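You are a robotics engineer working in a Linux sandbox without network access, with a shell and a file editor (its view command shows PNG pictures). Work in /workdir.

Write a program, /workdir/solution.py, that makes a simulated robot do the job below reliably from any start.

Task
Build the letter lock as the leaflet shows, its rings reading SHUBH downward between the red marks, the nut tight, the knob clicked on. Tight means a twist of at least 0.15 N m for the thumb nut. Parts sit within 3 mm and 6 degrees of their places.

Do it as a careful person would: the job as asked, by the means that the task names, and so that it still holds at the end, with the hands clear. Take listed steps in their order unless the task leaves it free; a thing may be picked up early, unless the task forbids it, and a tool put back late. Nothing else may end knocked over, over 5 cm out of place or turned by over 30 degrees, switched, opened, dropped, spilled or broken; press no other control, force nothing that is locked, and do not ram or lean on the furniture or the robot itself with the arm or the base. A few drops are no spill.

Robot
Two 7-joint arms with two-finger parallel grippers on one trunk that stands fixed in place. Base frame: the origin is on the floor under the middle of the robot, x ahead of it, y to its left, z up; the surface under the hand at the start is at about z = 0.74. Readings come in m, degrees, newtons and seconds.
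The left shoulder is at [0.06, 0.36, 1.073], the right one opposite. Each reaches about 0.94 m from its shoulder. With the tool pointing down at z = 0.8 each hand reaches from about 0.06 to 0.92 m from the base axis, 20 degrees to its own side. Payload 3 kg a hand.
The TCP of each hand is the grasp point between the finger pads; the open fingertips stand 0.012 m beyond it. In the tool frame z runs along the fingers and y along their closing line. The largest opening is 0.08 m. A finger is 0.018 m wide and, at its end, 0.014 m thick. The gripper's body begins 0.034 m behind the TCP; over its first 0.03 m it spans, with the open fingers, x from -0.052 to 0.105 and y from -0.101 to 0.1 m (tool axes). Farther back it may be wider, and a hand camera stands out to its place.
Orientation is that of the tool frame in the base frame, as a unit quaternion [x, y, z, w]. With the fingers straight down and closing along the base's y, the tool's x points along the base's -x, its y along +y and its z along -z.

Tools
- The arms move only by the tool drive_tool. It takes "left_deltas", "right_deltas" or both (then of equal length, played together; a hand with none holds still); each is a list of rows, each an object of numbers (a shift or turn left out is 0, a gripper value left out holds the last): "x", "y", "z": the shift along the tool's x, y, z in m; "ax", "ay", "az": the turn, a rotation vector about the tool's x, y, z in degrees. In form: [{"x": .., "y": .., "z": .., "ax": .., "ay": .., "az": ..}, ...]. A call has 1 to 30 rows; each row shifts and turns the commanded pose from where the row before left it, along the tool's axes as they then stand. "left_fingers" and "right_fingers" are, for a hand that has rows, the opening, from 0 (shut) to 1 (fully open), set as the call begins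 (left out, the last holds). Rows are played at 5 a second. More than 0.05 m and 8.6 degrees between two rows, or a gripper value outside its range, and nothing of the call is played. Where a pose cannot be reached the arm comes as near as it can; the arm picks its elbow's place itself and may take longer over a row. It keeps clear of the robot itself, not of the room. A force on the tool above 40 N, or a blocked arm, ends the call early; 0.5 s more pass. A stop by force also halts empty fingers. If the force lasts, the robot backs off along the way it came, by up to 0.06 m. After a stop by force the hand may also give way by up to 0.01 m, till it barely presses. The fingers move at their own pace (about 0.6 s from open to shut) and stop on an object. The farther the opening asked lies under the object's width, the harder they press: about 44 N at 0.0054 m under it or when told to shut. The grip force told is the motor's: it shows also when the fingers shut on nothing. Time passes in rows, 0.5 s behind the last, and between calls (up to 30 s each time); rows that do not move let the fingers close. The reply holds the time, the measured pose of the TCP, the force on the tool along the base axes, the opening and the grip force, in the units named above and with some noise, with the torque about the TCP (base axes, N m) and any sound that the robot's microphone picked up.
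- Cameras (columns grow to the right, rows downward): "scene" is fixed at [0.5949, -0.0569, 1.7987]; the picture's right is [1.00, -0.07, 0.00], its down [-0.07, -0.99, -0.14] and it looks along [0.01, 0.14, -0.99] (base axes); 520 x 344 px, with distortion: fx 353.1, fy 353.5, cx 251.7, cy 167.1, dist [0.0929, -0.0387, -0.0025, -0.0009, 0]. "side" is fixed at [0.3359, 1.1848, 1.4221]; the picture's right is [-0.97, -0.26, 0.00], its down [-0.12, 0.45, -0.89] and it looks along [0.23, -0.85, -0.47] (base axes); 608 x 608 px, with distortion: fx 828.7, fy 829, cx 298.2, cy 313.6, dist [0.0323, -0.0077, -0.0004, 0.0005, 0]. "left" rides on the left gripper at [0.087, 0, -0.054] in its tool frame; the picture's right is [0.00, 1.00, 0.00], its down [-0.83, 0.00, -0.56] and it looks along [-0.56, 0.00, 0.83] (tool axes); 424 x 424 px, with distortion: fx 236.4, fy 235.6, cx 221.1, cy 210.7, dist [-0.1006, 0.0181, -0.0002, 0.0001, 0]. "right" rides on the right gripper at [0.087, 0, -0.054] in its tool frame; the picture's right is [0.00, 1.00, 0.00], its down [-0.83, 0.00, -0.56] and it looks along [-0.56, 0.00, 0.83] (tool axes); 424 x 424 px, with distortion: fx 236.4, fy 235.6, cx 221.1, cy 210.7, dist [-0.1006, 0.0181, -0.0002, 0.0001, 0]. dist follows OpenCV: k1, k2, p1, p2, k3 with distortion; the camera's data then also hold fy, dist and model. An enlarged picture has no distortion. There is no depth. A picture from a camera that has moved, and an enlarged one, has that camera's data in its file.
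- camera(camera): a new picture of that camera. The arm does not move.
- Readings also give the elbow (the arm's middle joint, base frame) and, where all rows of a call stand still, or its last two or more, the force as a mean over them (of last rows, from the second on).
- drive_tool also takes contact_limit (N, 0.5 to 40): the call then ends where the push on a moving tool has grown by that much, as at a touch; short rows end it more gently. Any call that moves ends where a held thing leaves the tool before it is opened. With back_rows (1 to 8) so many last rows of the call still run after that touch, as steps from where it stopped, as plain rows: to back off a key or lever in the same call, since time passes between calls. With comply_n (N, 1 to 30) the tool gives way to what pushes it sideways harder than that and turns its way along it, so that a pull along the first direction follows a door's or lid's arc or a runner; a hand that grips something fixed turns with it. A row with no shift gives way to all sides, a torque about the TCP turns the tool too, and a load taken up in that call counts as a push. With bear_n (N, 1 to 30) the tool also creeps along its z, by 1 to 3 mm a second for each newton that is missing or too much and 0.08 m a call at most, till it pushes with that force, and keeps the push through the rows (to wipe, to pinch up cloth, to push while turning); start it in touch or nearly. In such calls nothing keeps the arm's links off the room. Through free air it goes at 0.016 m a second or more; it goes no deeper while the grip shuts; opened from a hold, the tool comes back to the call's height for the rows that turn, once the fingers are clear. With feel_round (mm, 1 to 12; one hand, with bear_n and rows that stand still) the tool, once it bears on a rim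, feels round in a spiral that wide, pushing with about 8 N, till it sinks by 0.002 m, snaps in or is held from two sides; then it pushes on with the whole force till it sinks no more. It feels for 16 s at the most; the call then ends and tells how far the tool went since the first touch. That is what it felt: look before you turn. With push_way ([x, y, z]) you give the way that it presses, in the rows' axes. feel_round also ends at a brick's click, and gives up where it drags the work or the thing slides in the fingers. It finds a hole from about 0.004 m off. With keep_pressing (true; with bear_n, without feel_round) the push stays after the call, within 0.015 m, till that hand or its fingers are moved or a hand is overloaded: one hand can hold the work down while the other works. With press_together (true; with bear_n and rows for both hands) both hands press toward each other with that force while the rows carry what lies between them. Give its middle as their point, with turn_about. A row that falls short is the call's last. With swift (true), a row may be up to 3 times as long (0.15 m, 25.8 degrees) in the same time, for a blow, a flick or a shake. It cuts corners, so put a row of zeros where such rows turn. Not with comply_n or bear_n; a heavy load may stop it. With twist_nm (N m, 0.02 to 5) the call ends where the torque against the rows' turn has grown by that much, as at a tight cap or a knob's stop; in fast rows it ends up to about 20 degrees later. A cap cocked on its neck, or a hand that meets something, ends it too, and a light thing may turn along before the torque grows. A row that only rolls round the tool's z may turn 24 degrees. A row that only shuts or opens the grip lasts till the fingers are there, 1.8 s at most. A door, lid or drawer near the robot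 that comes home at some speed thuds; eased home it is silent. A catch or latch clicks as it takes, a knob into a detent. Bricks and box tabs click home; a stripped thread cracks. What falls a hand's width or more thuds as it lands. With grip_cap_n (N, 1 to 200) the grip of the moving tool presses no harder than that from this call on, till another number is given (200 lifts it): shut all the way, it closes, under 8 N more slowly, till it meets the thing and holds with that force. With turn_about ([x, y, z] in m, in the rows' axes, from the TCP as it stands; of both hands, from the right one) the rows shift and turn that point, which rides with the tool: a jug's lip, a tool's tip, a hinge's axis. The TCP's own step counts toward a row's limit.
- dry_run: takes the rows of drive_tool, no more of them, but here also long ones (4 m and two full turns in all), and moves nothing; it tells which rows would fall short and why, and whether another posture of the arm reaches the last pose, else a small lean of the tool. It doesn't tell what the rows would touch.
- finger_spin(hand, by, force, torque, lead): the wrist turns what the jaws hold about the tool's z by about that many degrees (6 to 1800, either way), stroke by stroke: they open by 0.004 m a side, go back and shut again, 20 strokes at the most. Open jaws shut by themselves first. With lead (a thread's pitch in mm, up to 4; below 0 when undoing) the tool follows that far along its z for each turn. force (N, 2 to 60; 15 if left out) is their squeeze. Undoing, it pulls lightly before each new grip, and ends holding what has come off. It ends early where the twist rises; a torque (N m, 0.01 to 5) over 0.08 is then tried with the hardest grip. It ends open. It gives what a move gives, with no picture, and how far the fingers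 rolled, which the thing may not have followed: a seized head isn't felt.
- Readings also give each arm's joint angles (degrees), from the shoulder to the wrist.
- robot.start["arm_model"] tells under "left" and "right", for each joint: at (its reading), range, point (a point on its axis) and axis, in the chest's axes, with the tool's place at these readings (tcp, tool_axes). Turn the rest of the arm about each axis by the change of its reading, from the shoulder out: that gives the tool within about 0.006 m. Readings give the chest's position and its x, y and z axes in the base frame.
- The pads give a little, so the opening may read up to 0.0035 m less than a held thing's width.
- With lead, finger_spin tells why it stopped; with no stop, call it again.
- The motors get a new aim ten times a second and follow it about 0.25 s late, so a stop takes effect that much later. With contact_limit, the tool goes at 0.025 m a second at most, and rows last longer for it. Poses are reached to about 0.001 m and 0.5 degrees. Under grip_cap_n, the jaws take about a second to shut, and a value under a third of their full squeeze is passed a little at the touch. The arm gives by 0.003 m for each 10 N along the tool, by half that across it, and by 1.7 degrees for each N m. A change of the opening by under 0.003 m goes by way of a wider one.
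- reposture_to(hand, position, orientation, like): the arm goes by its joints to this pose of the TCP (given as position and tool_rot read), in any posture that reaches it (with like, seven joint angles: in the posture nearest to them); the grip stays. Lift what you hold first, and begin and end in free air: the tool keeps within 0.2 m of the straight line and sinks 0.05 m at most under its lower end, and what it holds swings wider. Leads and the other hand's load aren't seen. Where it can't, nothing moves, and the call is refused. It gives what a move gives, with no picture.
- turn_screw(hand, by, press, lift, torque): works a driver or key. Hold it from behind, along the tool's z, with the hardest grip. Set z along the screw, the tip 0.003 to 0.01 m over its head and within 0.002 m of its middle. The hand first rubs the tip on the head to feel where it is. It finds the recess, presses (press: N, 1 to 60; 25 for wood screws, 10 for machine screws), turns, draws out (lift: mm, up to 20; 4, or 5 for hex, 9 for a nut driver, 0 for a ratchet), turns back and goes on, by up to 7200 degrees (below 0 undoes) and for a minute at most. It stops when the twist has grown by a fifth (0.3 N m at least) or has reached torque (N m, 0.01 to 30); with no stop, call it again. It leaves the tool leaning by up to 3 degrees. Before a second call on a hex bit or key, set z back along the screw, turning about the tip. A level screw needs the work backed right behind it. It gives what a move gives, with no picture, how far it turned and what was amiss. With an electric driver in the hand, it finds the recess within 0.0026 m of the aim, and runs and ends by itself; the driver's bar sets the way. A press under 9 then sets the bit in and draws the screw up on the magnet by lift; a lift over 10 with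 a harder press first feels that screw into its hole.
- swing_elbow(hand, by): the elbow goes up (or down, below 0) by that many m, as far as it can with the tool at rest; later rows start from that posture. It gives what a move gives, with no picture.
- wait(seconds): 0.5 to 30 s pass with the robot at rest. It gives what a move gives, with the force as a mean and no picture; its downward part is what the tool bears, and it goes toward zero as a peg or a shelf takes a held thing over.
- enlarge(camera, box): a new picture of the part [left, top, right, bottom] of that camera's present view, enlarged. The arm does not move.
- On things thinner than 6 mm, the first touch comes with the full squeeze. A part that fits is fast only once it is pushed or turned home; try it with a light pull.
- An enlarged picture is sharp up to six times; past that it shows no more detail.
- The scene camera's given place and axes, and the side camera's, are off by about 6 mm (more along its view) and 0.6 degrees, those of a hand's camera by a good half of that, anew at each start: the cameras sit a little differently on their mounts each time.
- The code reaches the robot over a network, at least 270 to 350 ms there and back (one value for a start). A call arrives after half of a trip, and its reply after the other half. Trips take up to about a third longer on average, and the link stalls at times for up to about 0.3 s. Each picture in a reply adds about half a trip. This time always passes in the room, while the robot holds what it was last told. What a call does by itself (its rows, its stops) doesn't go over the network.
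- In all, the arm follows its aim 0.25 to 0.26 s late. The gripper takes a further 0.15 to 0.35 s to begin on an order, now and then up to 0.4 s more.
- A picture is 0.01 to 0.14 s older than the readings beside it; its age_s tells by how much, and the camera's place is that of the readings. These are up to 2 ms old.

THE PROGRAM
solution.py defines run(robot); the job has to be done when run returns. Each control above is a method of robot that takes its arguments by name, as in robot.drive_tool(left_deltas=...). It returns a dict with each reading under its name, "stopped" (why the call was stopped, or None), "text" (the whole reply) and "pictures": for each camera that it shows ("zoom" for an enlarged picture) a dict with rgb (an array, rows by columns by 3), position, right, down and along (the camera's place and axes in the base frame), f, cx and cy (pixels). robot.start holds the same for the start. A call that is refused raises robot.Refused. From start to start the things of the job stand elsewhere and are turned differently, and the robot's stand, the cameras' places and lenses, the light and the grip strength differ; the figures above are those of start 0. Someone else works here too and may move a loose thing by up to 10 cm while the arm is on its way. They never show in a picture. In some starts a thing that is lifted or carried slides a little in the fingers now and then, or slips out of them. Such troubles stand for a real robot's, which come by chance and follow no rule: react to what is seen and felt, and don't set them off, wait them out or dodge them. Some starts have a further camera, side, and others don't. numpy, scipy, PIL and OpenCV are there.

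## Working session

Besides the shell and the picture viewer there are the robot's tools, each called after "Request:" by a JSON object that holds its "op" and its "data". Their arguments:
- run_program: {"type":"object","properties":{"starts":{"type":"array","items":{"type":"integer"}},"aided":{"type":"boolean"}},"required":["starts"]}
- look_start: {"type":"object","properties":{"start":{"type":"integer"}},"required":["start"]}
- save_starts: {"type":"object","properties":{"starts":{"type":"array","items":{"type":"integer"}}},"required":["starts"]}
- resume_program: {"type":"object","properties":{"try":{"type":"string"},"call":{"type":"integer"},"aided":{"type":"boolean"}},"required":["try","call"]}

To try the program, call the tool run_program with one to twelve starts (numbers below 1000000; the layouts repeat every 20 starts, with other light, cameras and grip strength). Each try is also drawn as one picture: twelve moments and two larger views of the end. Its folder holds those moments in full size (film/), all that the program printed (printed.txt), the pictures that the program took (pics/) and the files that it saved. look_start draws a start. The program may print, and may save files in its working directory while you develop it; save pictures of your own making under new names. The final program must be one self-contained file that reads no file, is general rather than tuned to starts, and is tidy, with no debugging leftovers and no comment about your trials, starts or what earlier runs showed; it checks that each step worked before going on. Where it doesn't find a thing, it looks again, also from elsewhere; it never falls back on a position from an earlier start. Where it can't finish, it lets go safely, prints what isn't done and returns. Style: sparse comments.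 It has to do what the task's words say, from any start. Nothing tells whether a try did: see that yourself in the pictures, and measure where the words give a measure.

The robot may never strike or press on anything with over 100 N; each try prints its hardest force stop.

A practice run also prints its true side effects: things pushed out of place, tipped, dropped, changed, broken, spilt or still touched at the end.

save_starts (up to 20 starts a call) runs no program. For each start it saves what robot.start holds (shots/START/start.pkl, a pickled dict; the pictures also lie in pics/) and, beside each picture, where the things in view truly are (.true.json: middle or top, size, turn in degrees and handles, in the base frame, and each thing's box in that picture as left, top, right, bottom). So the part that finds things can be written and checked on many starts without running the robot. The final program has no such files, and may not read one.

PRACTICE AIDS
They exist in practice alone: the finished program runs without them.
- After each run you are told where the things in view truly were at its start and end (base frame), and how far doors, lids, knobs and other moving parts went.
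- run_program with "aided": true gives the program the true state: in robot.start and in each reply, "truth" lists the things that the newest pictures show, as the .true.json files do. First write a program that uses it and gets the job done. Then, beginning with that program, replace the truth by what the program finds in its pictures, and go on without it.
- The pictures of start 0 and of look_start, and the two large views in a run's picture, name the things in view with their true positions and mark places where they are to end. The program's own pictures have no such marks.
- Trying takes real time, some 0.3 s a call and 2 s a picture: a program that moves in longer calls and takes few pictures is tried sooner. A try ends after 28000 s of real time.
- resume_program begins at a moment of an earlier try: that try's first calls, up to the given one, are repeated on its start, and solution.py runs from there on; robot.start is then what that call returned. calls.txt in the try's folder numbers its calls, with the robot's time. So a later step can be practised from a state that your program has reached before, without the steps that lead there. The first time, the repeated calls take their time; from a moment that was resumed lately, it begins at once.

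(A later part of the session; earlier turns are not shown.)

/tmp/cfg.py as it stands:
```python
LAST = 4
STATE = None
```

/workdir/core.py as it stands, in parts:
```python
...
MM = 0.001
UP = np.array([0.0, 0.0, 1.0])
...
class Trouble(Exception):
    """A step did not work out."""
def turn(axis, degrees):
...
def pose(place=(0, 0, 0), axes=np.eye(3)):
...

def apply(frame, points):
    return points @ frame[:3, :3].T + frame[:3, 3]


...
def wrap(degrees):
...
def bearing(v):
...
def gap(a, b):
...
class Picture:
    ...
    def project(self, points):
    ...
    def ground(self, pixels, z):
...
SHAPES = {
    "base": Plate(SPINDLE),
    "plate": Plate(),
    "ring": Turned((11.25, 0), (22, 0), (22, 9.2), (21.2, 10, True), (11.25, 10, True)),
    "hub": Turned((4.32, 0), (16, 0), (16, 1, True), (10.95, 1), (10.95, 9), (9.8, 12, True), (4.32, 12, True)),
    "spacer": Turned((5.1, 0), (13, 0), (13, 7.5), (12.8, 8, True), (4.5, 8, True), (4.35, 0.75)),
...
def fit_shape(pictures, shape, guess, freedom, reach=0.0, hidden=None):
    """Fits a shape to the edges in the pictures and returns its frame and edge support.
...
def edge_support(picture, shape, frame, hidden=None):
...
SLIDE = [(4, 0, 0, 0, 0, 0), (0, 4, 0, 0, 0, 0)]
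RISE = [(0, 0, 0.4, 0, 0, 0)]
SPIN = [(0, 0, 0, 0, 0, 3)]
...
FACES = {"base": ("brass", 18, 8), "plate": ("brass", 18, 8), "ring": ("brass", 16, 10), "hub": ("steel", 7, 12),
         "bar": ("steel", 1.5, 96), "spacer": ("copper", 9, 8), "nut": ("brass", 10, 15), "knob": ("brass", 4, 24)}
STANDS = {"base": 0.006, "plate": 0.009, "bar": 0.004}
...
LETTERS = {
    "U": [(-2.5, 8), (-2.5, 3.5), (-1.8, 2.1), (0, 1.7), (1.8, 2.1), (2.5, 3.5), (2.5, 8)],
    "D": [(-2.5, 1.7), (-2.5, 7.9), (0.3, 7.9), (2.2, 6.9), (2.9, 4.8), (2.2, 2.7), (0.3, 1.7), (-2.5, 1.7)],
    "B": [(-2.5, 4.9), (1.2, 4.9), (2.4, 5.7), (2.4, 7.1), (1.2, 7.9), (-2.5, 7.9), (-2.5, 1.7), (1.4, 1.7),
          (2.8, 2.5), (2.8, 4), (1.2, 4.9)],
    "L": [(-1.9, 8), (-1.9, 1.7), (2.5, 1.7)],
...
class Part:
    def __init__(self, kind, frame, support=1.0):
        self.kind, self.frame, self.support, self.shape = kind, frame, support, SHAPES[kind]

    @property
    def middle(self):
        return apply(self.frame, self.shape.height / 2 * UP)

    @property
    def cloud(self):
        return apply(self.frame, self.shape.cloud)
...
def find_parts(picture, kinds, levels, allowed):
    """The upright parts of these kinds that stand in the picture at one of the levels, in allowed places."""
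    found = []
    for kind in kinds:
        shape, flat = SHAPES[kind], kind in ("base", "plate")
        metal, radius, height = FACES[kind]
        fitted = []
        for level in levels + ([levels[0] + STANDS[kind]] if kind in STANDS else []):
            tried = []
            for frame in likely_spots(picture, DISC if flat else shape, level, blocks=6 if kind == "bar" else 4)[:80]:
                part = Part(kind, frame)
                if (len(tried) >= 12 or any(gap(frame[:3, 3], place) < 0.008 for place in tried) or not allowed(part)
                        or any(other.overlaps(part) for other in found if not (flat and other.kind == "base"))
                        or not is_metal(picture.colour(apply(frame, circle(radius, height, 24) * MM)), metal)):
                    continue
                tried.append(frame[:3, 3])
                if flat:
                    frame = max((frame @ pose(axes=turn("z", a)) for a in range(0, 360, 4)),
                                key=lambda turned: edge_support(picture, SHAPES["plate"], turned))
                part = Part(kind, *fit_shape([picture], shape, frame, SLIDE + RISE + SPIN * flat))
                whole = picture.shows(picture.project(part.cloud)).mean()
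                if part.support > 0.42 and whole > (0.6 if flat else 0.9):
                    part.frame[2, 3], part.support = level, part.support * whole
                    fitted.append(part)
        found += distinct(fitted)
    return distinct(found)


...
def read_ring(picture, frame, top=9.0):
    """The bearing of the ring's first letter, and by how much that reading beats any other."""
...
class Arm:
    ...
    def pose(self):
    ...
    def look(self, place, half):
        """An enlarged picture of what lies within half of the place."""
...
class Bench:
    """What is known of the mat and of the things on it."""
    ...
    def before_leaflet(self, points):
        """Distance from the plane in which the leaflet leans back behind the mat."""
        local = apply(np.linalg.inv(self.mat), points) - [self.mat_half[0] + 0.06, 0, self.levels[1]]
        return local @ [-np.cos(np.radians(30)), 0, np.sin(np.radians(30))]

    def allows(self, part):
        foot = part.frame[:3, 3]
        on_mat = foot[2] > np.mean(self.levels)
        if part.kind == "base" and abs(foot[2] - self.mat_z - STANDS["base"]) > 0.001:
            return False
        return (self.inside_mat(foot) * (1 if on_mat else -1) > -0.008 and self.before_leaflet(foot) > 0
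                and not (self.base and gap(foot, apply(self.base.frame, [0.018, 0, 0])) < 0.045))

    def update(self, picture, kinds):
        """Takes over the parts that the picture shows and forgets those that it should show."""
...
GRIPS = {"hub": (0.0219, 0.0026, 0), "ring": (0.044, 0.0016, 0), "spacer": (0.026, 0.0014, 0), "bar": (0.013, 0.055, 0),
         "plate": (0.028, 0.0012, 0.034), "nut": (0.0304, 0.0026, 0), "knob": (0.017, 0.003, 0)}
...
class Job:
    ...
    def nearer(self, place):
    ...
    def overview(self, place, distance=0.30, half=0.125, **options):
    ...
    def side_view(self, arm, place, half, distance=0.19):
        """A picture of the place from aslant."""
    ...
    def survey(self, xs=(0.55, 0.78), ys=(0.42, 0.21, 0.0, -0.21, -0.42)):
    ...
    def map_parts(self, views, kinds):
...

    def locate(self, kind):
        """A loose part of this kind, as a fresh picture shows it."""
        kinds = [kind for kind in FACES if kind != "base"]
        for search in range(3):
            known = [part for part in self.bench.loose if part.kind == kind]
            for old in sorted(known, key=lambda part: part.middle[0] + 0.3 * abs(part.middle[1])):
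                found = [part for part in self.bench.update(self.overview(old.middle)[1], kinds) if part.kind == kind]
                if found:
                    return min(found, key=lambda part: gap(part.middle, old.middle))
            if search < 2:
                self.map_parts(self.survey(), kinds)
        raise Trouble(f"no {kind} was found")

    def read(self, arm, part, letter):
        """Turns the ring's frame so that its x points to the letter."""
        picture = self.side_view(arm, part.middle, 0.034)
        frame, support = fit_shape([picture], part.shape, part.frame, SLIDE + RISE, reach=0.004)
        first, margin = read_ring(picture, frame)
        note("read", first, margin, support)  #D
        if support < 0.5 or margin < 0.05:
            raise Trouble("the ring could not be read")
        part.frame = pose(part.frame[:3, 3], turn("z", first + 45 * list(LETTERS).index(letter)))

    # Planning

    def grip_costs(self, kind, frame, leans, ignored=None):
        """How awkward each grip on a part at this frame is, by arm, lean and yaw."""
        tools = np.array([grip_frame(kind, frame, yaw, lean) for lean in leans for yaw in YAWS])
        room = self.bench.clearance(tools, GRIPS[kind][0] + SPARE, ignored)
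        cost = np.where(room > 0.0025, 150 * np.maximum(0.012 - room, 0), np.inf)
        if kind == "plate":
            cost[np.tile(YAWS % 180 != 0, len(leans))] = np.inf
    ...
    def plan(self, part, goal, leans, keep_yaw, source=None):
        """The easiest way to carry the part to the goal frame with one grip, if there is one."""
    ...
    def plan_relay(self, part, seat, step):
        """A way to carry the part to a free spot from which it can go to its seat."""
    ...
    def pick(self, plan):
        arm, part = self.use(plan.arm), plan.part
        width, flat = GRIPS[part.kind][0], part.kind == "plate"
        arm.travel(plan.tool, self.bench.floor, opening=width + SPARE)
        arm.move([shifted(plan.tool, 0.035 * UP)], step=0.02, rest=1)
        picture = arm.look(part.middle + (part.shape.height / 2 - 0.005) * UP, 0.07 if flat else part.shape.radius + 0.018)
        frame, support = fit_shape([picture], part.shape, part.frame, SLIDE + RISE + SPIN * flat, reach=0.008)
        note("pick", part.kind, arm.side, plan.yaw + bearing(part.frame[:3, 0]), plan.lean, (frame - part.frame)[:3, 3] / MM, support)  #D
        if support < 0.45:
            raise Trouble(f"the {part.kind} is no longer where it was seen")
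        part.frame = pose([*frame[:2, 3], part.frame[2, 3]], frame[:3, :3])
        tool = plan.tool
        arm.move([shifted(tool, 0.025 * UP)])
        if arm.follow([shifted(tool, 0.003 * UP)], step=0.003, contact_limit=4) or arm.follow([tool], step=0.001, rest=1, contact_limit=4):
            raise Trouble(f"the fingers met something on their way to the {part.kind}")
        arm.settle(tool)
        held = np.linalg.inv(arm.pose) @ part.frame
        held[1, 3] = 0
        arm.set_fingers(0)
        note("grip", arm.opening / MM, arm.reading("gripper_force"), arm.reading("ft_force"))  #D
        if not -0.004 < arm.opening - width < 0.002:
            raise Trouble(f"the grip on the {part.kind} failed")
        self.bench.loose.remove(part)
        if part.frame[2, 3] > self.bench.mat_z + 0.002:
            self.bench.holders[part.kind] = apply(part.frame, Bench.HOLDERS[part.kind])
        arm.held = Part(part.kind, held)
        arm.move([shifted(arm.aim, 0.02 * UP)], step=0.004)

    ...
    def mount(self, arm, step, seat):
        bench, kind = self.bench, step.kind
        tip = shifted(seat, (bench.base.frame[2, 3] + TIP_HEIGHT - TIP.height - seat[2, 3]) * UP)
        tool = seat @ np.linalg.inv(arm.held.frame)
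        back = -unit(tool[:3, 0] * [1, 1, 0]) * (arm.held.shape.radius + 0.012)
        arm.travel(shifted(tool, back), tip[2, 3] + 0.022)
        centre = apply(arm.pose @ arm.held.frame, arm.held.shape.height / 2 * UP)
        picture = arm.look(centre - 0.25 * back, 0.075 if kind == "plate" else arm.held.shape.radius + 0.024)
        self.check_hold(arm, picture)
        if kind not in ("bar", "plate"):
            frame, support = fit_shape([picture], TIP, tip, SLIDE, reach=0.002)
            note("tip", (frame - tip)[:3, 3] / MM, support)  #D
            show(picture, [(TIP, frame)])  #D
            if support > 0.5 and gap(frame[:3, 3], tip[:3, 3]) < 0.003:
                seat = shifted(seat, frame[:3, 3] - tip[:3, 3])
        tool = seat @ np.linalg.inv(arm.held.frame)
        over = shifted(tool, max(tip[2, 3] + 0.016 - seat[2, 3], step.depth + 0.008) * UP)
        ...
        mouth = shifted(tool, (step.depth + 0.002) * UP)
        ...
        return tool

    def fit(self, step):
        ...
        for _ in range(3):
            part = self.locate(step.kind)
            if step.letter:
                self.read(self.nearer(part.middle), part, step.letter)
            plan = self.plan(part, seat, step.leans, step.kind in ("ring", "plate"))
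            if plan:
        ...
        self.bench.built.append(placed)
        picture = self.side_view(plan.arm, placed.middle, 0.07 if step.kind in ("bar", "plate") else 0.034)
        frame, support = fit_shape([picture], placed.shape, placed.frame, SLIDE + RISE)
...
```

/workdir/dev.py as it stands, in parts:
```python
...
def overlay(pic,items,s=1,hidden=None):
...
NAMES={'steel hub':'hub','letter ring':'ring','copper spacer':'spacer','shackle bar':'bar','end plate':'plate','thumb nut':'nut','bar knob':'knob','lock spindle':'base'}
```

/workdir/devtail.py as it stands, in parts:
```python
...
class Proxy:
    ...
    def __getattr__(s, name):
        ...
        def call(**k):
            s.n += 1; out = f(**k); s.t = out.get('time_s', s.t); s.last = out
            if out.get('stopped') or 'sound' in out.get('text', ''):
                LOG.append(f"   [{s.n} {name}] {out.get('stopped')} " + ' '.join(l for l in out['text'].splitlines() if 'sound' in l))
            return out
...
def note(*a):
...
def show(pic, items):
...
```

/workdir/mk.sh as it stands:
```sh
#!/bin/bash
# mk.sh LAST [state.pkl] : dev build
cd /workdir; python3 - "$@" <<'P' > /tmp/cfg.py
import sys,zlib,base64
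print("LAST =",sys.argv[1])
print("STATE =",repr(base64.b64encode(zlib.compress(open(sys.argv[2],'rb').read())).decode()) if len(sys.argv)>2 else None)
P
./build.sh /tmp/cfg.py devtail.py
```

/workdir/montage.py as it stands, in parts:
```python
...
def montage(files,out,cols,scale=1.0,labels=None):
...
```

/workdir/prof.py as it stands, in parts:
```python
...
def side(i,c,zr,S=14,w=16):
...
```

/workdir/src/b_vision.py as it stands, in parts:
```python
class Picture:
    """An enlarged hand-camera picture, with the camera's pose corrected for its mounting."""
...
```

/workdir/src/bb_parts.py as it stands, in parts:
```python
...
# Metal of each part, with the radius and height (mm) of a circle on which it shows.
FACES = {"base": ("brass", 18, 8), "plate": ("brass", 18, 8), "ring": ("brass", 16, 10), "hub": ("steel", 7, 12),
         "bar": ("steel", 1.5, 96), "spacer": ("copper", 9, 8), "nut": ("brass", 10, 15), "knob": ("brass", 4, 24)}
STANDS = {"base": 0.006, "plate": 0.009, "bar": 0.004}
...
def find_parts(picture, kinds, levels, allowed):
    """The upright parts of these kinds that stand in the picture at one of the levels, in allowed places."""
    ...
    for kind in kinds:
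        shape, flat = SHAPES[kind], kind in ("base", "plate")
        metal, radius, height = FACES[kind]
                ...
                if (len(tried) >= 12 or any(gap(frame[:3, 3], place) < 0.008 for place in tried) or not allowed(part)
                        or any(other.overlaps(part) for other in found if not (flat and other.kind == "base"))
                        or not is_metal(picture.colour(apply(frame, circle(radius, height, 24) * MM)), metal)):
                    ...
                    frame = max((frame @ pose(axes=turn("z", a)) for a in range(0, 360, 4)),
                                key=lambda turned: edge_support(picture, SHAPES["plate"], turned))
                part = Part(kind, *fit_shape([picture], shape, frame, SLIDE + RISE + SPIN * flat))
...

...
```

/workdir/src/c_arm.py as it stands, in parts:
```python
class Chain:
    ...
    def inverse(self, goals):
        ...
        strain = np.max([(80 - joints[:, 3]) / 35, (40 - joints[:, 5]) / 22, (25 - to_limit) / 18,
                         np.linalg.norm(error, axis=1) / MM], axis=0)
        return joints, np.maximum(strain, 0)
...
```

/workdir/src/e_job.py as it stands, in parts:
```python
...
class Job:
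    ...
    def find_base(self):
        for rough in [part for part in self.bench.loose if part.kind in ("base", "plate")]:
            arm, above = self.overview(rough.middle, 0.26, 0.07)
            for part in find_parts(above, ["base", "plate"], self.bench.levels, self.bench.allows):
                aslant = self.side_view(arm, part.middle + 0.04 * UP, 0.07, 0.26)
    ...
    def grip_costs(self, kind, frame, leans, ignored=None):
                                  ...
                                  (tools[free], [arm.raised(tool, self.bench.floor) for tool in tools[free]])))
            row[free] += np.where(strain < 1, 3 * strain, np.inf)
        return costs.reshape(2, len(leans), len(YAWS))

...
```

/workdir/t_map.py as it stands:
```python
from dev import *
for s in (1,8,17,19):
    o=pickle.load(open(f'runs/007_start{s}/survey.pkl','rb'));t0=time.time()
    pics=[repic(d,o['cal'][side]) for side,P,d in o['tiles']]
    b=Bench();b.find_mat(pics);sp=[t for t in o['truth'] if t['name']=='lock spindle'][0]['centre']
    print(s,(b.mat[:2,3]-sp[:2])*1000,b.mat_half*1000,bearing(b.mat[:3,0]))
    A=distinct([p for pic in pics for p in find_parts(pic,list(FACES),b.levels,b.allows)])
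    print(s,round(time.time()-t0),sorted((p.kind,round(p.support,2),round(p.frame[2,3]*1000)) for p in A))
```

```bash
cd /workdir && python3 - <<'E'
p='src/bb_parts.py';s=open(p).read()
s=s.replace('RISE = [(0, 0, 0.4, 0, 0, 0)]','RISE = [(0, 0, 1, 0, 0, 0)]')
s=s.replace('''        for level in levels + ([levels[0] + STANDS[kind]] if kind in STANDS else []):
            tried = []''','''        for level in (levels[0] + STANDS.get(kind, 0), levels[1]):
            tried = []''')
s=s.replace('''                    part.frame[2, 3], part.support = level, part.support * whole
                    fitted.append(part)''','''                    face = picture.ground(picture.project(part.frame[:3, 3] + height * MM * UP), level + height * MM)
                    fitted.append(Part(kind, pose([*face[:2], level], part.frame[:3, :3]), part.support * whole))''')
open(p,'w').write(s)
p='src/d_bench.py';s=open(p).read()
s=s.replace("self.mat_half[0] + 0.06","self.mat_half[0] + 0.05")
s=s.replace('''        if part.kind == "base" and abs(foot[2] - self.mat_z - STANDS["base"]) > 0.001:
            return False
''','')
open(p,'w').write(s)
p='src/e_job.py';s=open(p).read()
a=s.index('    def locate(');b=s.index('    # Planning')
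s=s[:a]+'''    def locate(self, step):
        """A loose part for this step, as fresh pictures show it."""
        kinds = [kind for kind in FACES if kind != "base"]
        for search in range(3):
            known = [part for part in self.bench.loose if part.kind == step.kind]
            for old in sorted(known, key=lambda part: part.middle[0] + 0.3 * abs(part.middle[1])):
                arm, above = self.overview(old.middle)
                found = [part for part in self.bench.update(above, kinds) if part.kind == step.kind]
                for part in sorted(found, key=lambda part: gap(part.middle, old.middle)):
                    if self.examine(arm, part, above, step.letter):
                        return part
            if search < 2:
                self.map_parts(self.survey(), kinds)
        raise Trouble(f"no {step.kind} was found")

    def examine(self, arm, part, above, letter):
        """Confirms a part from the side and finds what it stands on; a ring's x is turned to the letter."""
        aslant = self.side_view(arm, part.middle, part.size + 0.014)
        rough = fit_shape([aslant], part.shape, part.frame, SLIDE + RISE + part.spin, reach=0.009)[0]
        frame = fit_shape([above, aslant], part.shape, part.frame, SLIDE + RISE + part.spin, reach=0.009)[0]
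        support = edge_support(aslant, part.shape, rough)
        levels = self.bench.levels + [self.bench.mat_z + STANDS.get(part.kind, 0), frame[2, 3] + 0.003]
        level = min(levels, key=lambda level: abs(level - frame[2, 3]))
        note("examine", part.kind, frame[:3, 3] / MM, support)  #D
        show(aslant, [(part.shape, rough)])  #D
        part.frame = pose([*frame[:2, 3], level if level != levels[-1] else frame[2, 3]], frame[:3, :3])
        if letter and support > 0.5:
            first, margin = read_ring(aslant, rough)
            note("read", first, margin)  #D
            part.frame[:3, :3] = turn("z", first + 45 * list(LETTERS).index(letter))
            return margin > 0.05
        return support > 0.5

'''+s[b:]
s=s.replace('''            part = self.locate(step.kind)
            if step.letter:
                self.read(self.nearer(part.middle), part, step.letter)
''','''            part = self.locate(step)
''')
s=s.replace("width, flat = GRIPS[part.kind][0], part.kind == \"plate\"","width = GRIPS[part.kind][0]")
s=s.replace("part.middle + (part.shape.height / 2 - 0.005) * UP, 0.07 if flat else part.shape.radius + 0.018","part.middle, part.size + 0.016")
s=s.replace("SLIDE + RISE + SPIN * flat, reach=0.008","SLIDE + RISE + part.spin, reach=0.008")
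s=s.replace("""centre = apply(arm.pose @ arm.held.frame, arm.held.shape.height / 2 * UP)
        picture = arm.look(centre - 0.25 * back, 0.075 if kind == "plate" else arm.held.shape.radius + 0.024)""","""picture = arm.look(apply(arm.pose, arm.held.middle) - 0.25 * back, arm.held.size + 0.022)""")
s=s.replace("""placed.middle, 0.07 if step.kind in ("bar", "plate") else 0.034)""","placed.middle, placed.size + 0.014)")
open(p,'w').write(s)
p='src/bb_parts.py';s=open(p).read()
s=s.replace('''        self.kind, self.frame, self.support, self.shape = kind, frame, support, SHAPES[kind]

    @property
    def middle(self):
        return apply(self.frame, self.shape.height / 2 * UP)
''','''        self.kind, self.frame, self.support, self.shape = kind, frame, support, SHAPES[kind]
        self.spin = SPIN if isinstance(self.shape, Plate) else []
        self.size = 0.043 if self.spin else max(self.shape.radius, self.shape.height / 2)

    @property
    def middle(self):
        return apply(self.frame, [0.018 if self.spin else 0, 0, self.shape.height / 2])
''')
s=s.replace("SLIDE + RISE + SPIN * flat))","SLIDE + RISE + part.spin))")
s=s.replace('''def apply(frame, points):
    return points @''','''def apply(frame, points):
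    return np.asarray(points) @''')
open(p,'w').write(s)
p='src/a_geometry.py';s=open(p).read()
s=s.replace('''def apply(frame, points):
    return points @''','''def apply(frame, points):
    return np.asarray(points) @''')
open(p,'w').write(s)
p='src/d_bench.py';s=open(p).read()
s=s.replace("gap(foot, apply(self.base.frame, [0.018, 0, 0])) < 0.045","gap(part.middle, self.base.middle) < 0.045")
open(p,'w').write(s)
E
./mk.sh 4; python3 t_map.py | sed 's/np.float64//g'
cat > t_plan.py <<'E'
from dev import *
import core,json
core.note=lambda *a:None
class R: pass
for s in map(int,sys.argv[1:]):
    r=R();r.start=pickle.load(open(f'shots/{s}/start.pkl','rb'));j=Job(r);b=j.bench
    T=json.load(open(f'shots/{s}/pics/000_scene.true.json'))['things'];P=[]
    for t in T:
        k=NAMES[t['name']];f=pose(np.r_[t['centre'][:2],t['foot_top_z'][0]+.0005*(t['foot_top_z'][0]>.75)],turn('z',t['yaw']))
        if k in('base','plate'): f=f@pose([-.018,0,0])
        P.append(Part(k,f))
    b.base=[p for p in P if p.kind=='base'][0];b.loose=[p for p in P if p.kind!='base']
    b.mat=pose(np.r_[b.base.middle[:2]+[.02,.003],0]);b.mat_half=np.array([.153,.423]);out=[];t0=time.time()
    for st in j.steps:
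        seat=b.base.frame@st.seat
        p=min([p for p in b.loose if p.kind==st.kind],key=lambda part: part.middle[0] + 0.3 * abs(part.middle[1]))
        pl=j.plan(p,seat,st.leans,st.kind in('ring','plate'));txt=''
        if not pl:
            try: pl=j.plan_relay(p,seat,st)
            except Trouble as e: out.append(f'{st} FAIL');b.loose.remove(p);continue
            txt=f'[relay {pl.arm.side[0]}{pl.lean} {pl.cost:.1f}]';p.frame=pl.goal;pl=j.plan(p,seat,st.leans,st.kind in('ring','plate'))
        res=wrap(bearing(pl.goal[:3,0])-bearing(seat[:3,0]))
        out.append(f"{st.kind[:2]}{txt}:{pl.arm.side[0]}{pl.lean},{wrap(pl.yaw+bearing(p.frame[:3,0])):.0f}>{wrap(pl.yaw+bearing(pl.goal[:3,0])):.0f}"+(f"({res:.0f})" if st.letter else '')+f" {pl.cost:.1f}")
        b.loose.remove(p);b.built.append(Part(st.kind,pl.goal))
        if p.kind in Bench.HOLDERS: b.holders[p.kind]=apply(p.frame,Bench.HOLDERS[p.kind])
    print(s,round(time.time()-t0),' | '.join(out))
E
python3 t_plan.py 0 8 17 19
```

```text
1141 solution.py
1 [21.  4.] [154.5 424.5] 0.0
1 18 [('bar', (0.67), 762), ('base', (0.53), 764), ('base', (0.79), 764), ('hub', (0.59), 758), ('hub', (0.62), 758), ('hub', (0.63), 758), ('hub', (0.63), 758), ('hub', (0.69), 758), ('knob', (0.51), 758), ('nut', (0.84), 758), ('ring', (0.58), 758), ('ring', (0.59), 758), ('ring', (0.6), 758), ('ring', (0.62), 758), ('ring', (0.62), 758), ('spacer', (0.65), 758)]
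8 [19.5  2.5] [153. 423.] 0.0
8 16 [('bar', (0.54), 762), ('base', (0.55), 764), ('hub', (0.62), 758), ('hub', (0.63), 758), ('hub', (0.64), 758), ('hub', (0.69), 758), ('hub', (0.72), 758), ('knob', (0.64), 758), ('nut', (0.83), 758), ('plate', (0.7), 768), ('ring', (0.48), 758), ('ring', (0.56), 758), ('ring', (0.63), 758), ('ring', (0.72), 758), ('ring', (0.8), 758), ('spacer', (0.74), 758)]
17 [20.5  3.5] [153. 423.] 0.0
17 16 [('bar', (0.69), 762), ('base', (0.81), 764), ('hub', (0.6), 758), ('hub', (0.65), 758), ('hub', (0.66), 758), ('hub', (0.68), 758), ('hub', (0.71), 758), ('knob', (0.58), 758), ('nut', (0.84), 758), ('plate', (0.73), 768), ('ring', (0.65), 758), ('ring', (0.67), 758), ('ring', (0.68), 758), ('ring', (0.68), 758), ('ring', (0.68), 758), ('spacer', (0.78), 740)]
19 [19.5  4.5] [153. 423.] 0.0
19 16 [('bar', (0.63), 762), ('base', (0.68), 764), ('hub', (0.66), 758), ('hub', (0.66), 758), ('hub', (0.7), 758), ('hub', (0.7), 758), ('hub', (0.79), 758), ('knob', (0.63), 758), ('nut', (0.82), 758), ('plate', (0.76), 768), ('ring', (0.65), 758), ('ring', (0.66), 758), ('ring', (0.67), 758), ('ring', (0.76), 758), ('ring', (0.77), 758), ('spacer', (0.83), 740)]
0 9 hu:r40,166>160 1.1 | ri:l40,-145>55(0) 1.0 | hu:l40,-90>-90 1.0 | ri:l40,-145>-75(0) 1.0 | hu:l40,-90>-90 1.0 | ri:r40,-30>-80(0) 1.0 | hu:l40,23>25 1.0 | ri:r40,140>-80(0) 0.9 | hu:l30,10>10 0.0 | ri:r30,50>-60(0) 0.2 | sp:l30,6>5 0.0 | ba:r40,-85>-85 0.3 | pl:l0,-90>-90 0.0 | nu:r0,-53>-55 0.3 | kn:r0,90>90 0.2
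8 12 hu:l40,60>75 1.1 | ri:l40,-130>70(0) 1.9 | hu:l40,-115>-115 1.1 | ri:r40,100>170(0) 2.3 | hu:l40,77>75 1.1 | ri:r40,-45>-95(0) 2.4 | hu:l40,80>80 1.5 | ri:r40,130>-90(0) 2.5 | hu:l40,-120>-120 0.0 | ri:r40,-80>170(0) 1.0 | sp:l30,-136>-135 1.0 | ba:r40,160>-95 1.9 | pl:l30,90>90 2.1 | nu[relay r47 2.3]:l0,-105>-105 1.3 | kn:r40,-115>-95 1.2
17 8 hu:r40,135>125 1.0 | ri:l40,-145>55(0) 1.0 | hu:l40,55>55 1.0 | ri:r40,65>135(0) 1.0 | hu:l40,55>55 1.0 | ri:r40,-35>-85(0) 1.0 | hu:l40,60>70 1.0 | ri:r40,135>-85(0) 1.2 | hu:l30,65>65 0.0 | ri:r30,30>-80(0) 0.0 | sp:r30,170>145 2.8 | ba:r0,75>75 0.0 | pl:l0,-90>-90 0.0 | nu:r0,150>150 0.0 | kn:r15,92>90 0.2
19 20 hu:r40,135>125 1.0 | ri:r40,-75>125(0) 1.4 | hu:r40,-81>-90 1.0 | ri:r40,65>135(0) 1.0 | hu:l40,-133>-165 1.7 | ri:r40,-50>-100(0) 1.5 | hu:r40,160>140 1.8 | ri:r40,125>-95(0) 0.9 | hu:l40,-135>-165 0.6 | ri:r40,-110>140(0) 0.0 | sp:r0,-180>-180 0.0 | ba:r40,-120>-90 0.3 | plate FAIL | nu:r0,-30>-30 1.9 | kn:r40,-125>-100 0.7
```

```bash
cd /workdir && python3 - <<'E'
p='src/bb_parts.py';s=open(p).read()
s=s.replace('''FACES = {"base": ("brass", 18, 8), "plate": ("brass", 18, 8), "ring": ("brass", 16, 10), "hub": ("steel", 7, 12),
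         "bar": ("steel", 1.5, 96), "spacer": ("copper", 9, 8), "nut": ("brass", 10, 15), "knob": ("brass", 4, 24)}''','''FACES = {"plate": ("brass", 18, 8), "ring": ("brass", 16, 10), "hub": ("steel", 7, 12), "bar": ("steel", 1.5, 96),
         "spacer": ("copper", 9, 8), "nut": ("brass", 10, 15), "knob": ("brass", 4, 24)}''')
s=s.replace('''kind in ("base", "plate")''','''kind == "plate"''')
s=s.replace('''for other in found if not (flat and other.kind == "base"))''','''for other in found)''')
s=s.replace('''edge_support(picture, SHAPES["plate"], turned))''','''edge_support(picture, shape, turned))''')
open(p,'w').write(s)
p='src/e_job.py';s=open(p).read()
s=s.replace('''[part for part in self.bench.loose if part.kind in ("base", "plate")]:''','''sorted((part for part in self.bench.loose if part.kind == "plate"), key=lambda part: part.middle[0]):''')
s=s.replace('''find_parts(above, ["base", "plate"], ''','''find_parts(above, ["plate"], ''')
s=s.replace('''        kinds = [kind for kind in FACES if kind != "base"]
''','''        kinds = list(FACES)
''')
s=s.replace('''            row[free] += np.where(strain < 1, 3 * strain, np.inf)
''','''            row[free] += np.where(strain < 1.6, 2 * strain + 3 * strain ** 3, np.inf)
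            row += 3 * gap(frame[:3, 3], arm.chain.points[0])
''')
open(p,'w').write(s)
p='src/c_arm.py';s=open(p).read()
s=s.replace("np.linalg.norm(error, axis=1) / MM], axis=0)","3 * np.linalg.norm(error, axis=1) / MM], axis=0)")
open(p,'w').write(s)
E
./mk.sh 4; python3 t_plan.py 1 8 12 19 5 18
```

```text
1142 solution.py
1 8 hu:r40,150>140 5.5 | ri:r40,-109>150(0) 6.4 | hu:l40,-135>-155 5.5 | ri:r40,65>135(0) 5.1 | hu:l40,95>95 5.4 | ri:r40,-40>-90(0) 5.3 | hu:l40,-120>-155 5.8 | ri:r40,125>-95(0) 5.2 | hu:l40,100>95 4.5 | ri:r40,-110>140(0) 4.3 | sp:l40,109>95 4.8 | ba:r40,-115>-90 4.8 | pl:l40,90>90 12.5 | nu:r0,95>95 7.2 | kn:r40,-120>-100 5.0
8 9 hu:l40,60>75 5.1 | ri:l40,-130>70(0) 5.9 | hu:l40,-115>-115 5.1 | ri:r40,100>170(0) 6.6 | hu:l40,77>75 5.1 | ri:r40,-45>-95(0) 6.5 | hu:l40,80>80 5.7 | ri:r40,125>-95(0) 6.9 | hu:l40,-120>-120 4.2 | ri:r40,-80>170(0) 5.3 | sp:l30,-136>-135 5.3 | ba:r40,160>-90 6.5 | pl:l30,90>90 7.0 | nu[relay r47 6.8]:l0,-105>-105 5.1 | kn:r40,-115>-95 5.7
12 7 hu:r40,150>140 5.5 | ri:r40,-98>150(0) 5.8 | hu:l40,-135>-155 5.5 | ri:r40,65>135(0) 5.1 | hu:l40,95>95 5.4 | ri:r40,10>140(0) 6.1 | hu:l40,95>95 6.1 | ri:r40,125>-95(0) 5.2 | hu:l40,95>95 4.5 | ri:r30,-105>145(0) 4.3 | sp:l40,94>95 4.2 | ba:r40,-115>-90 4.8 | pl:l40,90>90 12.4 | nu:r0,45>45 7.2 | kn:r40,-125>-100 4.9
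19 19 hu:r40,135>125 5.3 | ri:r40,-75>125(0) 5.4 | hu:r40,-81>-90 5.4 | ri:r40,65>135(0) 5.0 | hu:l40,-133>-165 5.9 | ri:r40,-40>-90(0) 5.4 | hu:r40,160>140 6.1 | ri:r40,125>-95(0) 5.1 | hu:l40,-135>-165 5.0 | ri:r40,-110>140(0) 4.2 | sp:r0,-180>-180 4.3 | ba:r40,-115>-90 4.7 | plate FAIL | nu:r0,-30>-30 6.5 | kn:r40,-125>-100 5.0
5 9 hu:r40,130>125 5.2 | ri:r40,100>-60(0) 5.0 | hu:l40,-135>-150 5.1 | ri:r40,65>135(0) 4.8 | hu:l40,75>75 5.0 | ri:r40,-40>-90(0) 4.8 | hu:l40,74>75 5.3 | ri:r40,130>-90(0) 5.1 | hu:l40,90>90 4.2 | ri:r30,55>-55(0) 4.0 | sp:l40,96>90 4.4 | ba:r40,-95>-90 4.3 | pl:l30,90>90 5.3 | nu:r0,-67>-65 5.0 | kn:r0,95>95 4.4
18 9 hu:l40,45>55 4.7 | ri:l40,-145>55(0) 5.0 | hu:l40,55>55 4.7 | ri:l40,-160>-90(0) 5.4 | hu:l40,55>55 4.7 | ri:r40,85>160(0) 5.4 | hu:l40,60>70 4.9 | ri:r40,130>-90(0) 5.4 | hu:l40,65>65 3.9 | ri:r30,-85>165(0) 4.5 | sp:l15,151>85 6.0 | ba:r40,-105>-90 4.8 | pl:l30,90>90 4.3 | nu:r0,-30>-30 7.5 | kn:r40,-100>-90 4.7
```

Request:
{"op": "run_program", "data": {"starts": [0,3]}}

```text
start 0: the program ran to its end; ended at 230 s after 95 calls; force stops 0; side effects: none; picture: runs/008_start0/film.png
truly, at the start (base frame, m): steel hub middle [0.564, 0.2, 0.764], turned 131.0 degrees; letter ring middle [0.574, -0.037, 0.763], turned -20.0 degrees; steel hub middle [0.574, 0.281, 0.764], turned -90.0 degrees; letter ring middle [0.574, -0.115, 0.763], turned 110.0 degrees; steel hub middle [0.574, 0.349, 0.764], turned -90.0 degrees; letter ring middle [0.574, -0.193, 0.763], turned -130.0 degrees; steel hub middle [0.629, 0.236, 0.764], turned -122.0 degrees; letter ring middle [0.649, -0.076, 0.763], turned 40.0 degrees; steel hub middle [0.637, 0.306, 0.764], turned 150.0 degrees; letter ring middle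 [0.649, -0.154, 0.763], turned -70.0 degrees; copper spacer middle [0.464, 0.38, 0.744], turned 6.0 degrees; shackle bar middle [0.734, -0.052, 0.811], turned -90.0 degrees; end plate middle [0.734, 0.25, 0.771], turned -90.0 degrees; thumb nut middle [0.717, -0.112, 0.767], turned 77.0 degrees; bar knob middle [0.734, -0.192, 0.771], turned -90.0 degrees; lock spindle middle [0.629, 0.095, 0.812], turned -90.0 degrees
truly, at the end (base frame, m): steel hub middle [0.628, 0.113, 0.778], turned 127.0 degrees; letter ring middle [0.531, 0.009, 0.763], turned -13.0 degrees; steel hub middle [0.574, 0.281, 0.764], turned -90.0 degrees; letter ring middle [0.574, -0.115, 0.763], turned 110.0 degrees; steel hub middle [0.574, 0.349, 0.764], turned -90.0 degrees; letter ring middle [0.574, -0.193, 0.763], turned -130.0 degrees; steel hub middle [0.629, 0.236, 0.764], turned -122.0 degrees; letter ring middle [0.649, -0.076, 0.763], turned 40.0 degrees; steel hub middle [0.637, 0.306, 0.764], turned 150.0 degrees; letter ring middle [0.649, -0.154, 0.763], turned -70.0 degrees; copper spacer middle [0.464, 0.38, 0.744], turned 6.0 degrees; shackle bar middle [0.734, -0.052, 0.811], turned -90.0 degrees; end plate middle [0.734, 0.25, 0.771], turned -90.0 degrees; thumb nut middle [0.717, -0.112, 0.767], turned 77.0 degrees; bar knob middle [0.734, -0.192, 0.771], turned -90.0 degrees; lock spindle middle [0.629, 0.095, 0.812], turned -90.0 degrees
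Trouble('the ring is no longer where it was seen')
95 229.5

start 3: the program ran to its end; ended at 350 s after 154 calls; force stops 0; side effects: lock hub1 is still touched; picture: runs/008_start3/film.png
truly, at the start (base frame, m): steel hub middle [0.574, 0.113, 0.764], turned -90.0 degrees; letter ring middle [0.574, -0.137, 0.763], turned -20.0 degrees; steel hub middle [0.557, 0.175, 0.764], turned 154.0 degrees; letter ring middle [0.56, -0.213, 0.763], turned -50.0 degrees; steel hub middle [0.574, 0.249, 0.764], turned -90.0 degrees; letter ring middle [0.574, -0.293, 0.763], turned -130.0 degrees; steel hub middle [0.644, 0.147, 0.764], turned -90.0 degrees; letter ring middle [0.649, -0.176, 0.763], turned 40.0 degrees; steel hub middle [0.638, 0.195, 0.764], turned 96.0 degrees; letter ring middle [0.649, -0.254, 0.763], turned -70.0 degrees; copper spacer middle [0.572, 0.003, 0.762], turned -44.0 degrees; shackle bar middle [0.734, -0.152, 0.811], turned -90.0 degrees; end plate middle [0.734, 0.15, 0.771], turned -90.0 degrees; thumb nut middle [0.734, -0.227, 0.767], turned -90.0 degrees; bar knob middle [0.734, -0.292, 0.771], turned -90.0 degrees; lock spindle middle [0.629, -0.005, 0.812], turned -90.0 degrees
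truly, at the end (base frame, m): steel hub middle [0.629, 0.013, 0.778], turned -89.0 degrees; letter ring middle [0.629, 0.012, 0.779], turned -113.0 degrees; steel hub middle [0.628, 0.012, 0.858], turned 164.0 degrees; letter ring middle [0.56, -0.213, 0.763], turned -50.0 degrees; steel hub middle [0.574, 0.249, 0.764], turned -90.0 degrees; letter ring middle [0.574, -0.293, 0.763], turned -130.0 degrees; steel hub middle [0.644, 0.147, 0.764], turned -90.0 degrees; letter ring middle [0.649, -0.176, 0.763], turned 40.0 degrees; steel hub middle [0.638, 0.195, 0.764], turned 96.0 degrees; letter ring middle [0.649, -0.254, 0.763], turned -70.0 degrees; copper spacer middle [0.572, 0.003, 0.762], turned -44.0 degrees; shackle bar middle [0.734, -0.152, 0.811], turned -90.0 degrees; end plate middle [0.734, 0.15, 0.771], turned -90.0 degrees; thumb nut middle [0.734, -0.227, 0.767], turned -90.0 degrees; bar knob middle [0.734, -0.292, 0.771], turned -90.0 degrees; lock spindle middle [0.629, -0.005, 0.812], turned -90.0 degrees
Trouble('the hub stopped 68 mm over its seat')
154 349.4
```

```bash
cd /workdir && cat runs/008_start0/log.txt runs/008_start3/log.txt | sed 's/np.float64//g' | cut -c1-260; python3 montage.py v/a.png 6 0.62 runs/008_start3/fit_*.jpg
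```

```text
  23   51.4 map [('hub', (0.73)), ('hub', (0.76)), ('hub', (0.78)), ('hub', (0.81)), ('hub', (0.81)), ('ring', (0.46)), ('ring', (0.47)), ('ring', (0.62)), ('ring', (0.63)), ('ring', (0.79))]
  37   84.1 cal right [ 4.9  1.7 -0.5] [ 0.6 -0.   0.2] [ 574.9 -115.3  759.3] 0.84
  50  111.8 cal left [1.6 3.  2.5] [ 0.4  0.2 -0.1] [564.3 199.8 758.5] 0.87
  50  111.8 map [('hub', (0.72)), ('hub', (0.78)), ('hub', (0.78)), ('hub', (0.79)), ('hub', (0.81)), ('knob', (0.47)), ('nut', (0.85)), ('plate', (0.71)), ('plate', (0.87)), ('ring', (0.47)), ('ring', (0.62)), ('ring', (0.63)), ('ring', (0.8)), ('spacer', (0.
  55  134.6 base [629.5 113.2 764. ] -89.88 0.57 0.54
  55  134.6 == step 0 hub call 55
  59  143.6 examine hub [564.2 199.9 759.1] 0.98
  62  151.3 pick hub left 60.00 40 [ 0.5  0.1 -1.1] 0.95
  71  166.6 grip 20.10 43.9 [0.7 0.1 0.5]
  75  172.3 hold [ 0.7 -0.5 -0.4] [-0.6  0.4  0. ] 0.75
  75  172.3 tip [ 0.1 -0.5  0. ] 0.86
  79  180.9 lower [-0.3 -0.1 83.8] [-0.1  0.8  0.2] None
  80  187.3 lower [-0.6 -0.4  0.9] [0.2 0.5 0.2] None
   [81 drive_tool] stopped in row 6 (left hand): the force on the tool changed by as much as was asked; the commanded pose now lies on the row's line, as far along as the tool got 
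  81  189.5 lower [-0.5 -0.3 -0.3] [ 0.5  0.4 -0.2] stopped in row 6 (left hand): the force on the tool changed by as much as was asked; the commanded pose now lies on the row's line, as far along as the tool got
  86  200.7 seated [-0.7 -0.9 -0.5] 0.78
  86  200.7 == step 1 ring H call 86
  91  215.3 examine ring [574.7 -37.4 759.3] 0.94
  91  215.3 read 2.47 0.35
  95  229.5 pick ring left 27.47 40 [-9.6  3.4  0.1] 0.01
  95  229.5 Traceback (most recent call last):
  File "solution.py", line 1138, in run
    snapshot(job, index); job.fit(job.steps[index])
                          ~~~~~~~^^^^^^^^^^^^^^^^^^
  File "solution.py", line 1075, in fit
    self.pick(plan)
    ~~~~~~~~~^^^^^^
  File "solution.py", line 977, in pick
    raise Trouble(f"the {part.kind} is no longer where it was seen")
<run_path>.Trouble: the ring is no longer where it was seen

  26   57.1 map [('hub', (0.64)), ('hub', (0.71)), ('hub', (0.72)), ('hub', (0.74)), ('hub', (0.79)), ('ring', (0.78)), ('ring', (0.79)), ('ring', (0.82)), ('ring', (0.82)), ('ring', (0.83))]
  38   86.6 cal right [-0.6 -2.4 -4.4] [0.2 0.9 0.3] [ 560.  -212.5  759. ] 0.71
  53  117.1 cal left [ 1.3 -1.3 -3.2] [-0.3 -0.2  0.3] [557.1 174.8 758.6] 0.79
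  53  117.1 map [('bar', (0.66)), ('hub', (0.49)), ('hub', (0.65)), ('hub', (0.7)), ('hub', (0.71)), ('hub', (0.73)), ('hub', (0.8)), ('knob', (0.49)), ('nut', (0.82)), ('plate', (0.75)), ('plate', (0.8)), ('ring', (0.77)), ('ring', (0.78)), ('ring', (0.8)), (
  58  142.5 base [628.8  13.5 764. ] -89.66 0.58 0.49
  58  142.5 == step 0 hub call 58
  63  157.1 examine hub [574.2 112.8 758.5] 0.97
  66  165.5 pick hub left 55.00 40 [ 0.  -0.4  0.2] 0.93
  72  176.4 grip 19.90 38.6 [-0.1  0.  -0.7]
  76  182.2 hold [0.2 0.2 0.6] [-0.3  0.2 -0. ] 0.70
  76  182.2 tip [ 0.1 -0.9  0. ] 0.82
  84  195.8 lower [-0.1  0.9 85. ] [-0.3 -0.2  0.3] None
  85  202.2 lower [0.6 0.7 2. ] [-0.9 -0.1  0.2] None
   [86 drive_tool] stopped in row 4 (left hand): the force on the tool changed by as much as was asked; the commanded pose now lies on the row's line, as far along as the tool got 
  86  203.9 lower [0.6 0.9 0.4] [0.1 0.6 0.4] stopped in row 4 (left hand): the force on the tool changed by as much as was asked; the commanded pose now lies on the row's line, as far along as the tool got
  91  215.0 seated [0.  0.4 0.2] 0.78
  91  215.0 == step 1 ring H call 91
  97  230.6 examine ring [ 574.  -136.5  759.4] 0.93
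  97  230.6 read 2.92 0.41
 100  237.6 pick ring right 17.92 40 [ 0.  -0.6  1.5] 0.74
 109  252.5 grip 42.50 38.9 [ 0.3 -0.8  0.3]
 113  261.4 hold [-0.8  0.2  0.4] [-0.6 -0.2 -0. ] 0.74
 113  261.4 tip [-0.5  0.2  0. ] 0.91
 121  280.3 lower [-0.5 -0.1  8.1] [-0.2  0.2 -1.4] None
 122  281.6 lower [ 1.  -0.1  1.1] [-0.2  0.1 -0.9] None
   [123 drive_tool] stopped in row 8 (right hand): the force on the tool changed by as much as was asked; the commanded pose now lies on the row's line, as far along as the tool got 
 123  284.1 lower [ 0.1 -0.   0.6] [0.5 0.9 0.1] stopped in row 8 (right hand): the force on the tool changed by as much as was asked; the commanded pose now lies on the row's line, as far along as the tool got
 128  296.2 seated [-3.  -2.   5.6] 0.48
 128  296.2 letter -135.42 0.00 0.03
 128  296.2 == step 2 hub call 128
 133  311.1 examine hub [556.9 174.9 759. ] 0.97
 136  318.5 pick hub left 45.00 40 [ 0.2 -0.2  0.2] 0.94
 141  328.3 grip 20.40 38.7 [-0.3  0.4  0.8]
 145  334.2 hold [ 0.2 -0.1  1.2] [ 0.2 -0.2  0. ] 0.72
 145  334.2 tip [ 0.4 -0.3  0. ] 0.85
 153  347.8 lower [-0.4 -0.5 73.5] [ 1.   1.2 -0.6] None
   [154 drive_tool] stopped in row 4 (left hand): the force on the tool changed by as much as was asked; the commanded pose now lies on the row's line, as far along as the tool got 
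 154  349.4 lower [-0.6 -1.3 68.2] [ 0.1  1.  -0.8] stopped in row 4 (left hand): the force on the tool changed by as much as was asked; the commanded pose now lies on the row's line, as far along as the tool got
 154  349.4 Traceback (most recent call last):
  File "solution.py", line 1138, in run
    snapshot(job, index); job.fit(job.steps[index])
                          ~~~~~~~^^^^^^^^^^^^^^^^^^
  File "solution.py", line 1076, in fit
    self.mount(plan.arm, step, plan.goal)
    ~~~~~~~~~~^^^^^^^^^^^^^^^^^^^^^^^^^^^
  File "solution.py", line 1060, in mount
    raise Trouble(f"the {step} stopped {short / MM:.0f} mm over its seat")
<run_path>.Trouble: the hub stopped 68 mm over its seat
```

View /workdir/v/a.png

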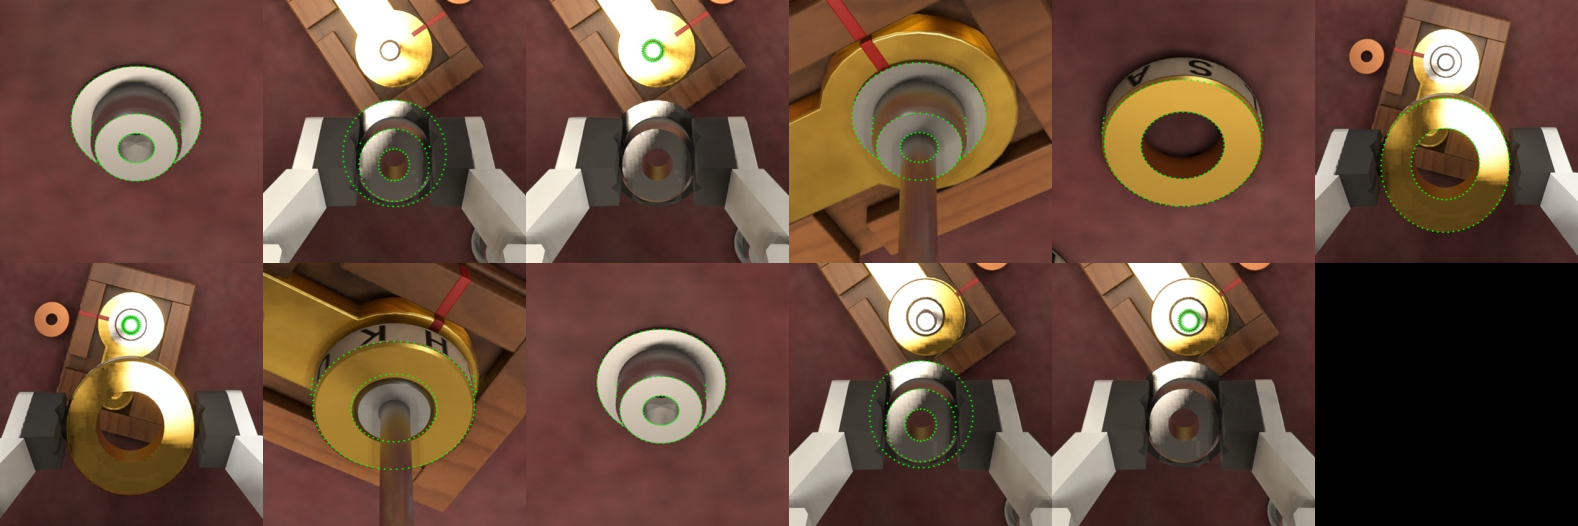

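```bash
cd /workdir && cat >> dev.py <<'E'
import json,os,core
from PIL import Image
core.note=lambda *a:None
def loadpic(run,n,m=None):
    d=json.load(open(f'{run}/pics/{n:03d}_zoom.json'));d['rgb']=np.array(Image.open(f'{run}/pics/{n:03d}_zoom.png').convert('RGB'))
    return Picture(d,np.eye(4) if m is None else m)
def calls(run): return open(f'{run}/calls.txt').read().splitlines()
def zooms(run):
    out=[]
    for l in calls(run):
        if 'enlarge' in l: out.append((int(l.split()[0].strip(':.')),'left' if 'left' in l else 'right'))
    return out
def state(run,i=0): return pickle.load(open(f'{run}/state_{i:02d}.pkl','rb'))
def bench_of(st):
    b=Bench();b.__dict__.update(st['bench']);return b
def runpics(run):
    st=state(run);M=dict(left=st['arms'][0]['mounting'],right=st['arms'][1]['mounting'])
    return {n:(lambda n=n,s=s:loadpic(run,n,M[s])) for n,s in zooms(run)}
E
head -8 runs/008_start0/calls.txt | cut -c1-150; ls runs/008_start0/pics | head -12 | tr '\n' ' '; cat > /tmp/t.py <<'E'
import sys;sys.path.insert(0,'/workdir')
from dev import *
ims=[]
for run in ('runs/008_start0',):
    P=runpics(run);b=bench_of(state(run))
    for n in list(P)[:10]:
        pic=P[n]();F=find_parts(pic,list(FACES),b.levels,b.allows)
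        print(n,[(p.kind,round(float(p.support),2)) for p in F],round(pic.floor,1))
        ims.append(overlay(pic,[(p.shape,p.frame) for p in F]))
montage(ims,'v/a.png',5,0.75)
E
python3 /tmp/t.py
```

```text
1 2.9 s drive_tool
2 6.8 s drive_tool
3 10.5 s drive_tool
4 10.8 s enlarge
5 14.9 s drive_tool
6 15.2 s enlarge
7 18.1 s drive_tool
8 18.4 s enlarge
000_left.json 000_left.png 000_right.json 000_right.png 000_scene.json 000_scene.png 000_side.json 000_side.png 005_zoom.json 005_zoom.png 008_zoom.json 008_zoom.png Traceback (most recent call last):
  File "/tmp/t.py", line 7, in <module>
    pic=P[n]();F=find_parts(pic,list(FACES),b.levels,b.allows)
  File "/workdir/dev.py", line 33, in <lambda>
    return {n:(lambda n=n,s=s:loadpic(run,n,M[s])) for n,s in zooms(run)}
                              ~~~~~~~^^^^^^^^^^^^
  File "/workdir/dev.py", line 20, in loadpic
    d=json.load(open(f'{run}/pics/{n:03d}_zoom.json'));d['rgb']=np.array(Image.open(f'{run}/pics/{n:03d}_zoom.png').convert('RGB'))
                ~~~~^^^^^^^^^^^^^^^^^^^^^^^^^^^^^^^^^
FileNotFoundError: [Errno 2] No such file or directory: 'runs/008_start0/pics/004_zoom.json'
```

```bash
cd /workdir && cat runs/008_start0/pics/005_zoom.json; ls runs/008_start0/pics/*zoom.png | head -14 | xargs -n1 basename | tr '\n' ' '; grep enlarge runs/008_start0/calls.txt | head -14 | cut -d' ' -f1 | tr '\n' ' '
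```

```text
{"position": [0.5716, 0.4189, 1.0971], "right": [-0.0014, 1.0, -0.0065], "down": [0.9969, 0.0019, 0.0788], "along": [0.0789, -0.0063, -0.9968], "f": 464.4, "cx": 208.9, "cy": 279.3, "age_s": 0.042}005_zoom.png 008_zoom.png 010_zoom.png 013_zoom.png 017_zoom.png 020_zoom.png 022_zoom.png 025_zoom.png 027_zoom.png 030_zoom.png 033_zoom.png 035_zoom.png 038_zoom.png 040_zoom.png 4 6 8 10 13 15 17 19 21 23 25 27 29 31 
```

```bash
cd /workdir && python3 - <<'E'
s=open('dev.py').read()
a=s.index('def zooms');b=s.index('def state')
s=s[:a]+'''def zooms(run):
    ns=sorted(int(os.path.basename(f)[:3]) for f in glob.glob(f'{run}/pics/*_zoom.png'))
    sides=open(f'{run}/sides.txt').read().split() if os.path.exists(f'{run}/sides.txt') else ['left']*6+['right']*200
    return list(zip(ns,sides))
'''+s[b:]
open('dev.py','w').write(s)
s=open('devtail.py').read()
s=s.replace("            if out.get('stopped') or","            if name == 'enlarge': open('sides.txt', 'a').write(k['camera'] + '\\n')\n            if out.get('stopped') or")
s=s.replace("""{out.get('stopped')} " + ' '.join""","""{str(out.get('stopped'))[:110]} " + ' '.join""")
open('devtail.py','w').write(s)
E
python3 /tmp/t.py
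```

```text
5 [('hub', 0.78), ('hub', 0.75), ('spacer', 0.72)] 2.2
8 [] 2.4
10 [('plate', 0.87)] 2.7
13 [('hub', 0.81), ('hub', 0.79), ('hub', 0.78), ('hub', 0.72), ('plate', 0.67)] 2.5
17 [('plate', 0.71), ('ring', 0.64), ('ring', 0.62), ('ring', 0.47)] 2.6
20 [('nut', 0.85), ('spacer', 0.53)] 2.8
22 [('nut', 0.78), ('spacer', 0.52), ('knob', 0.47)] 2.7
25 [('ring', 0.8), ('spacer', 0.46)] 2.6
27 [] 2.9
30 [] 3.0
```

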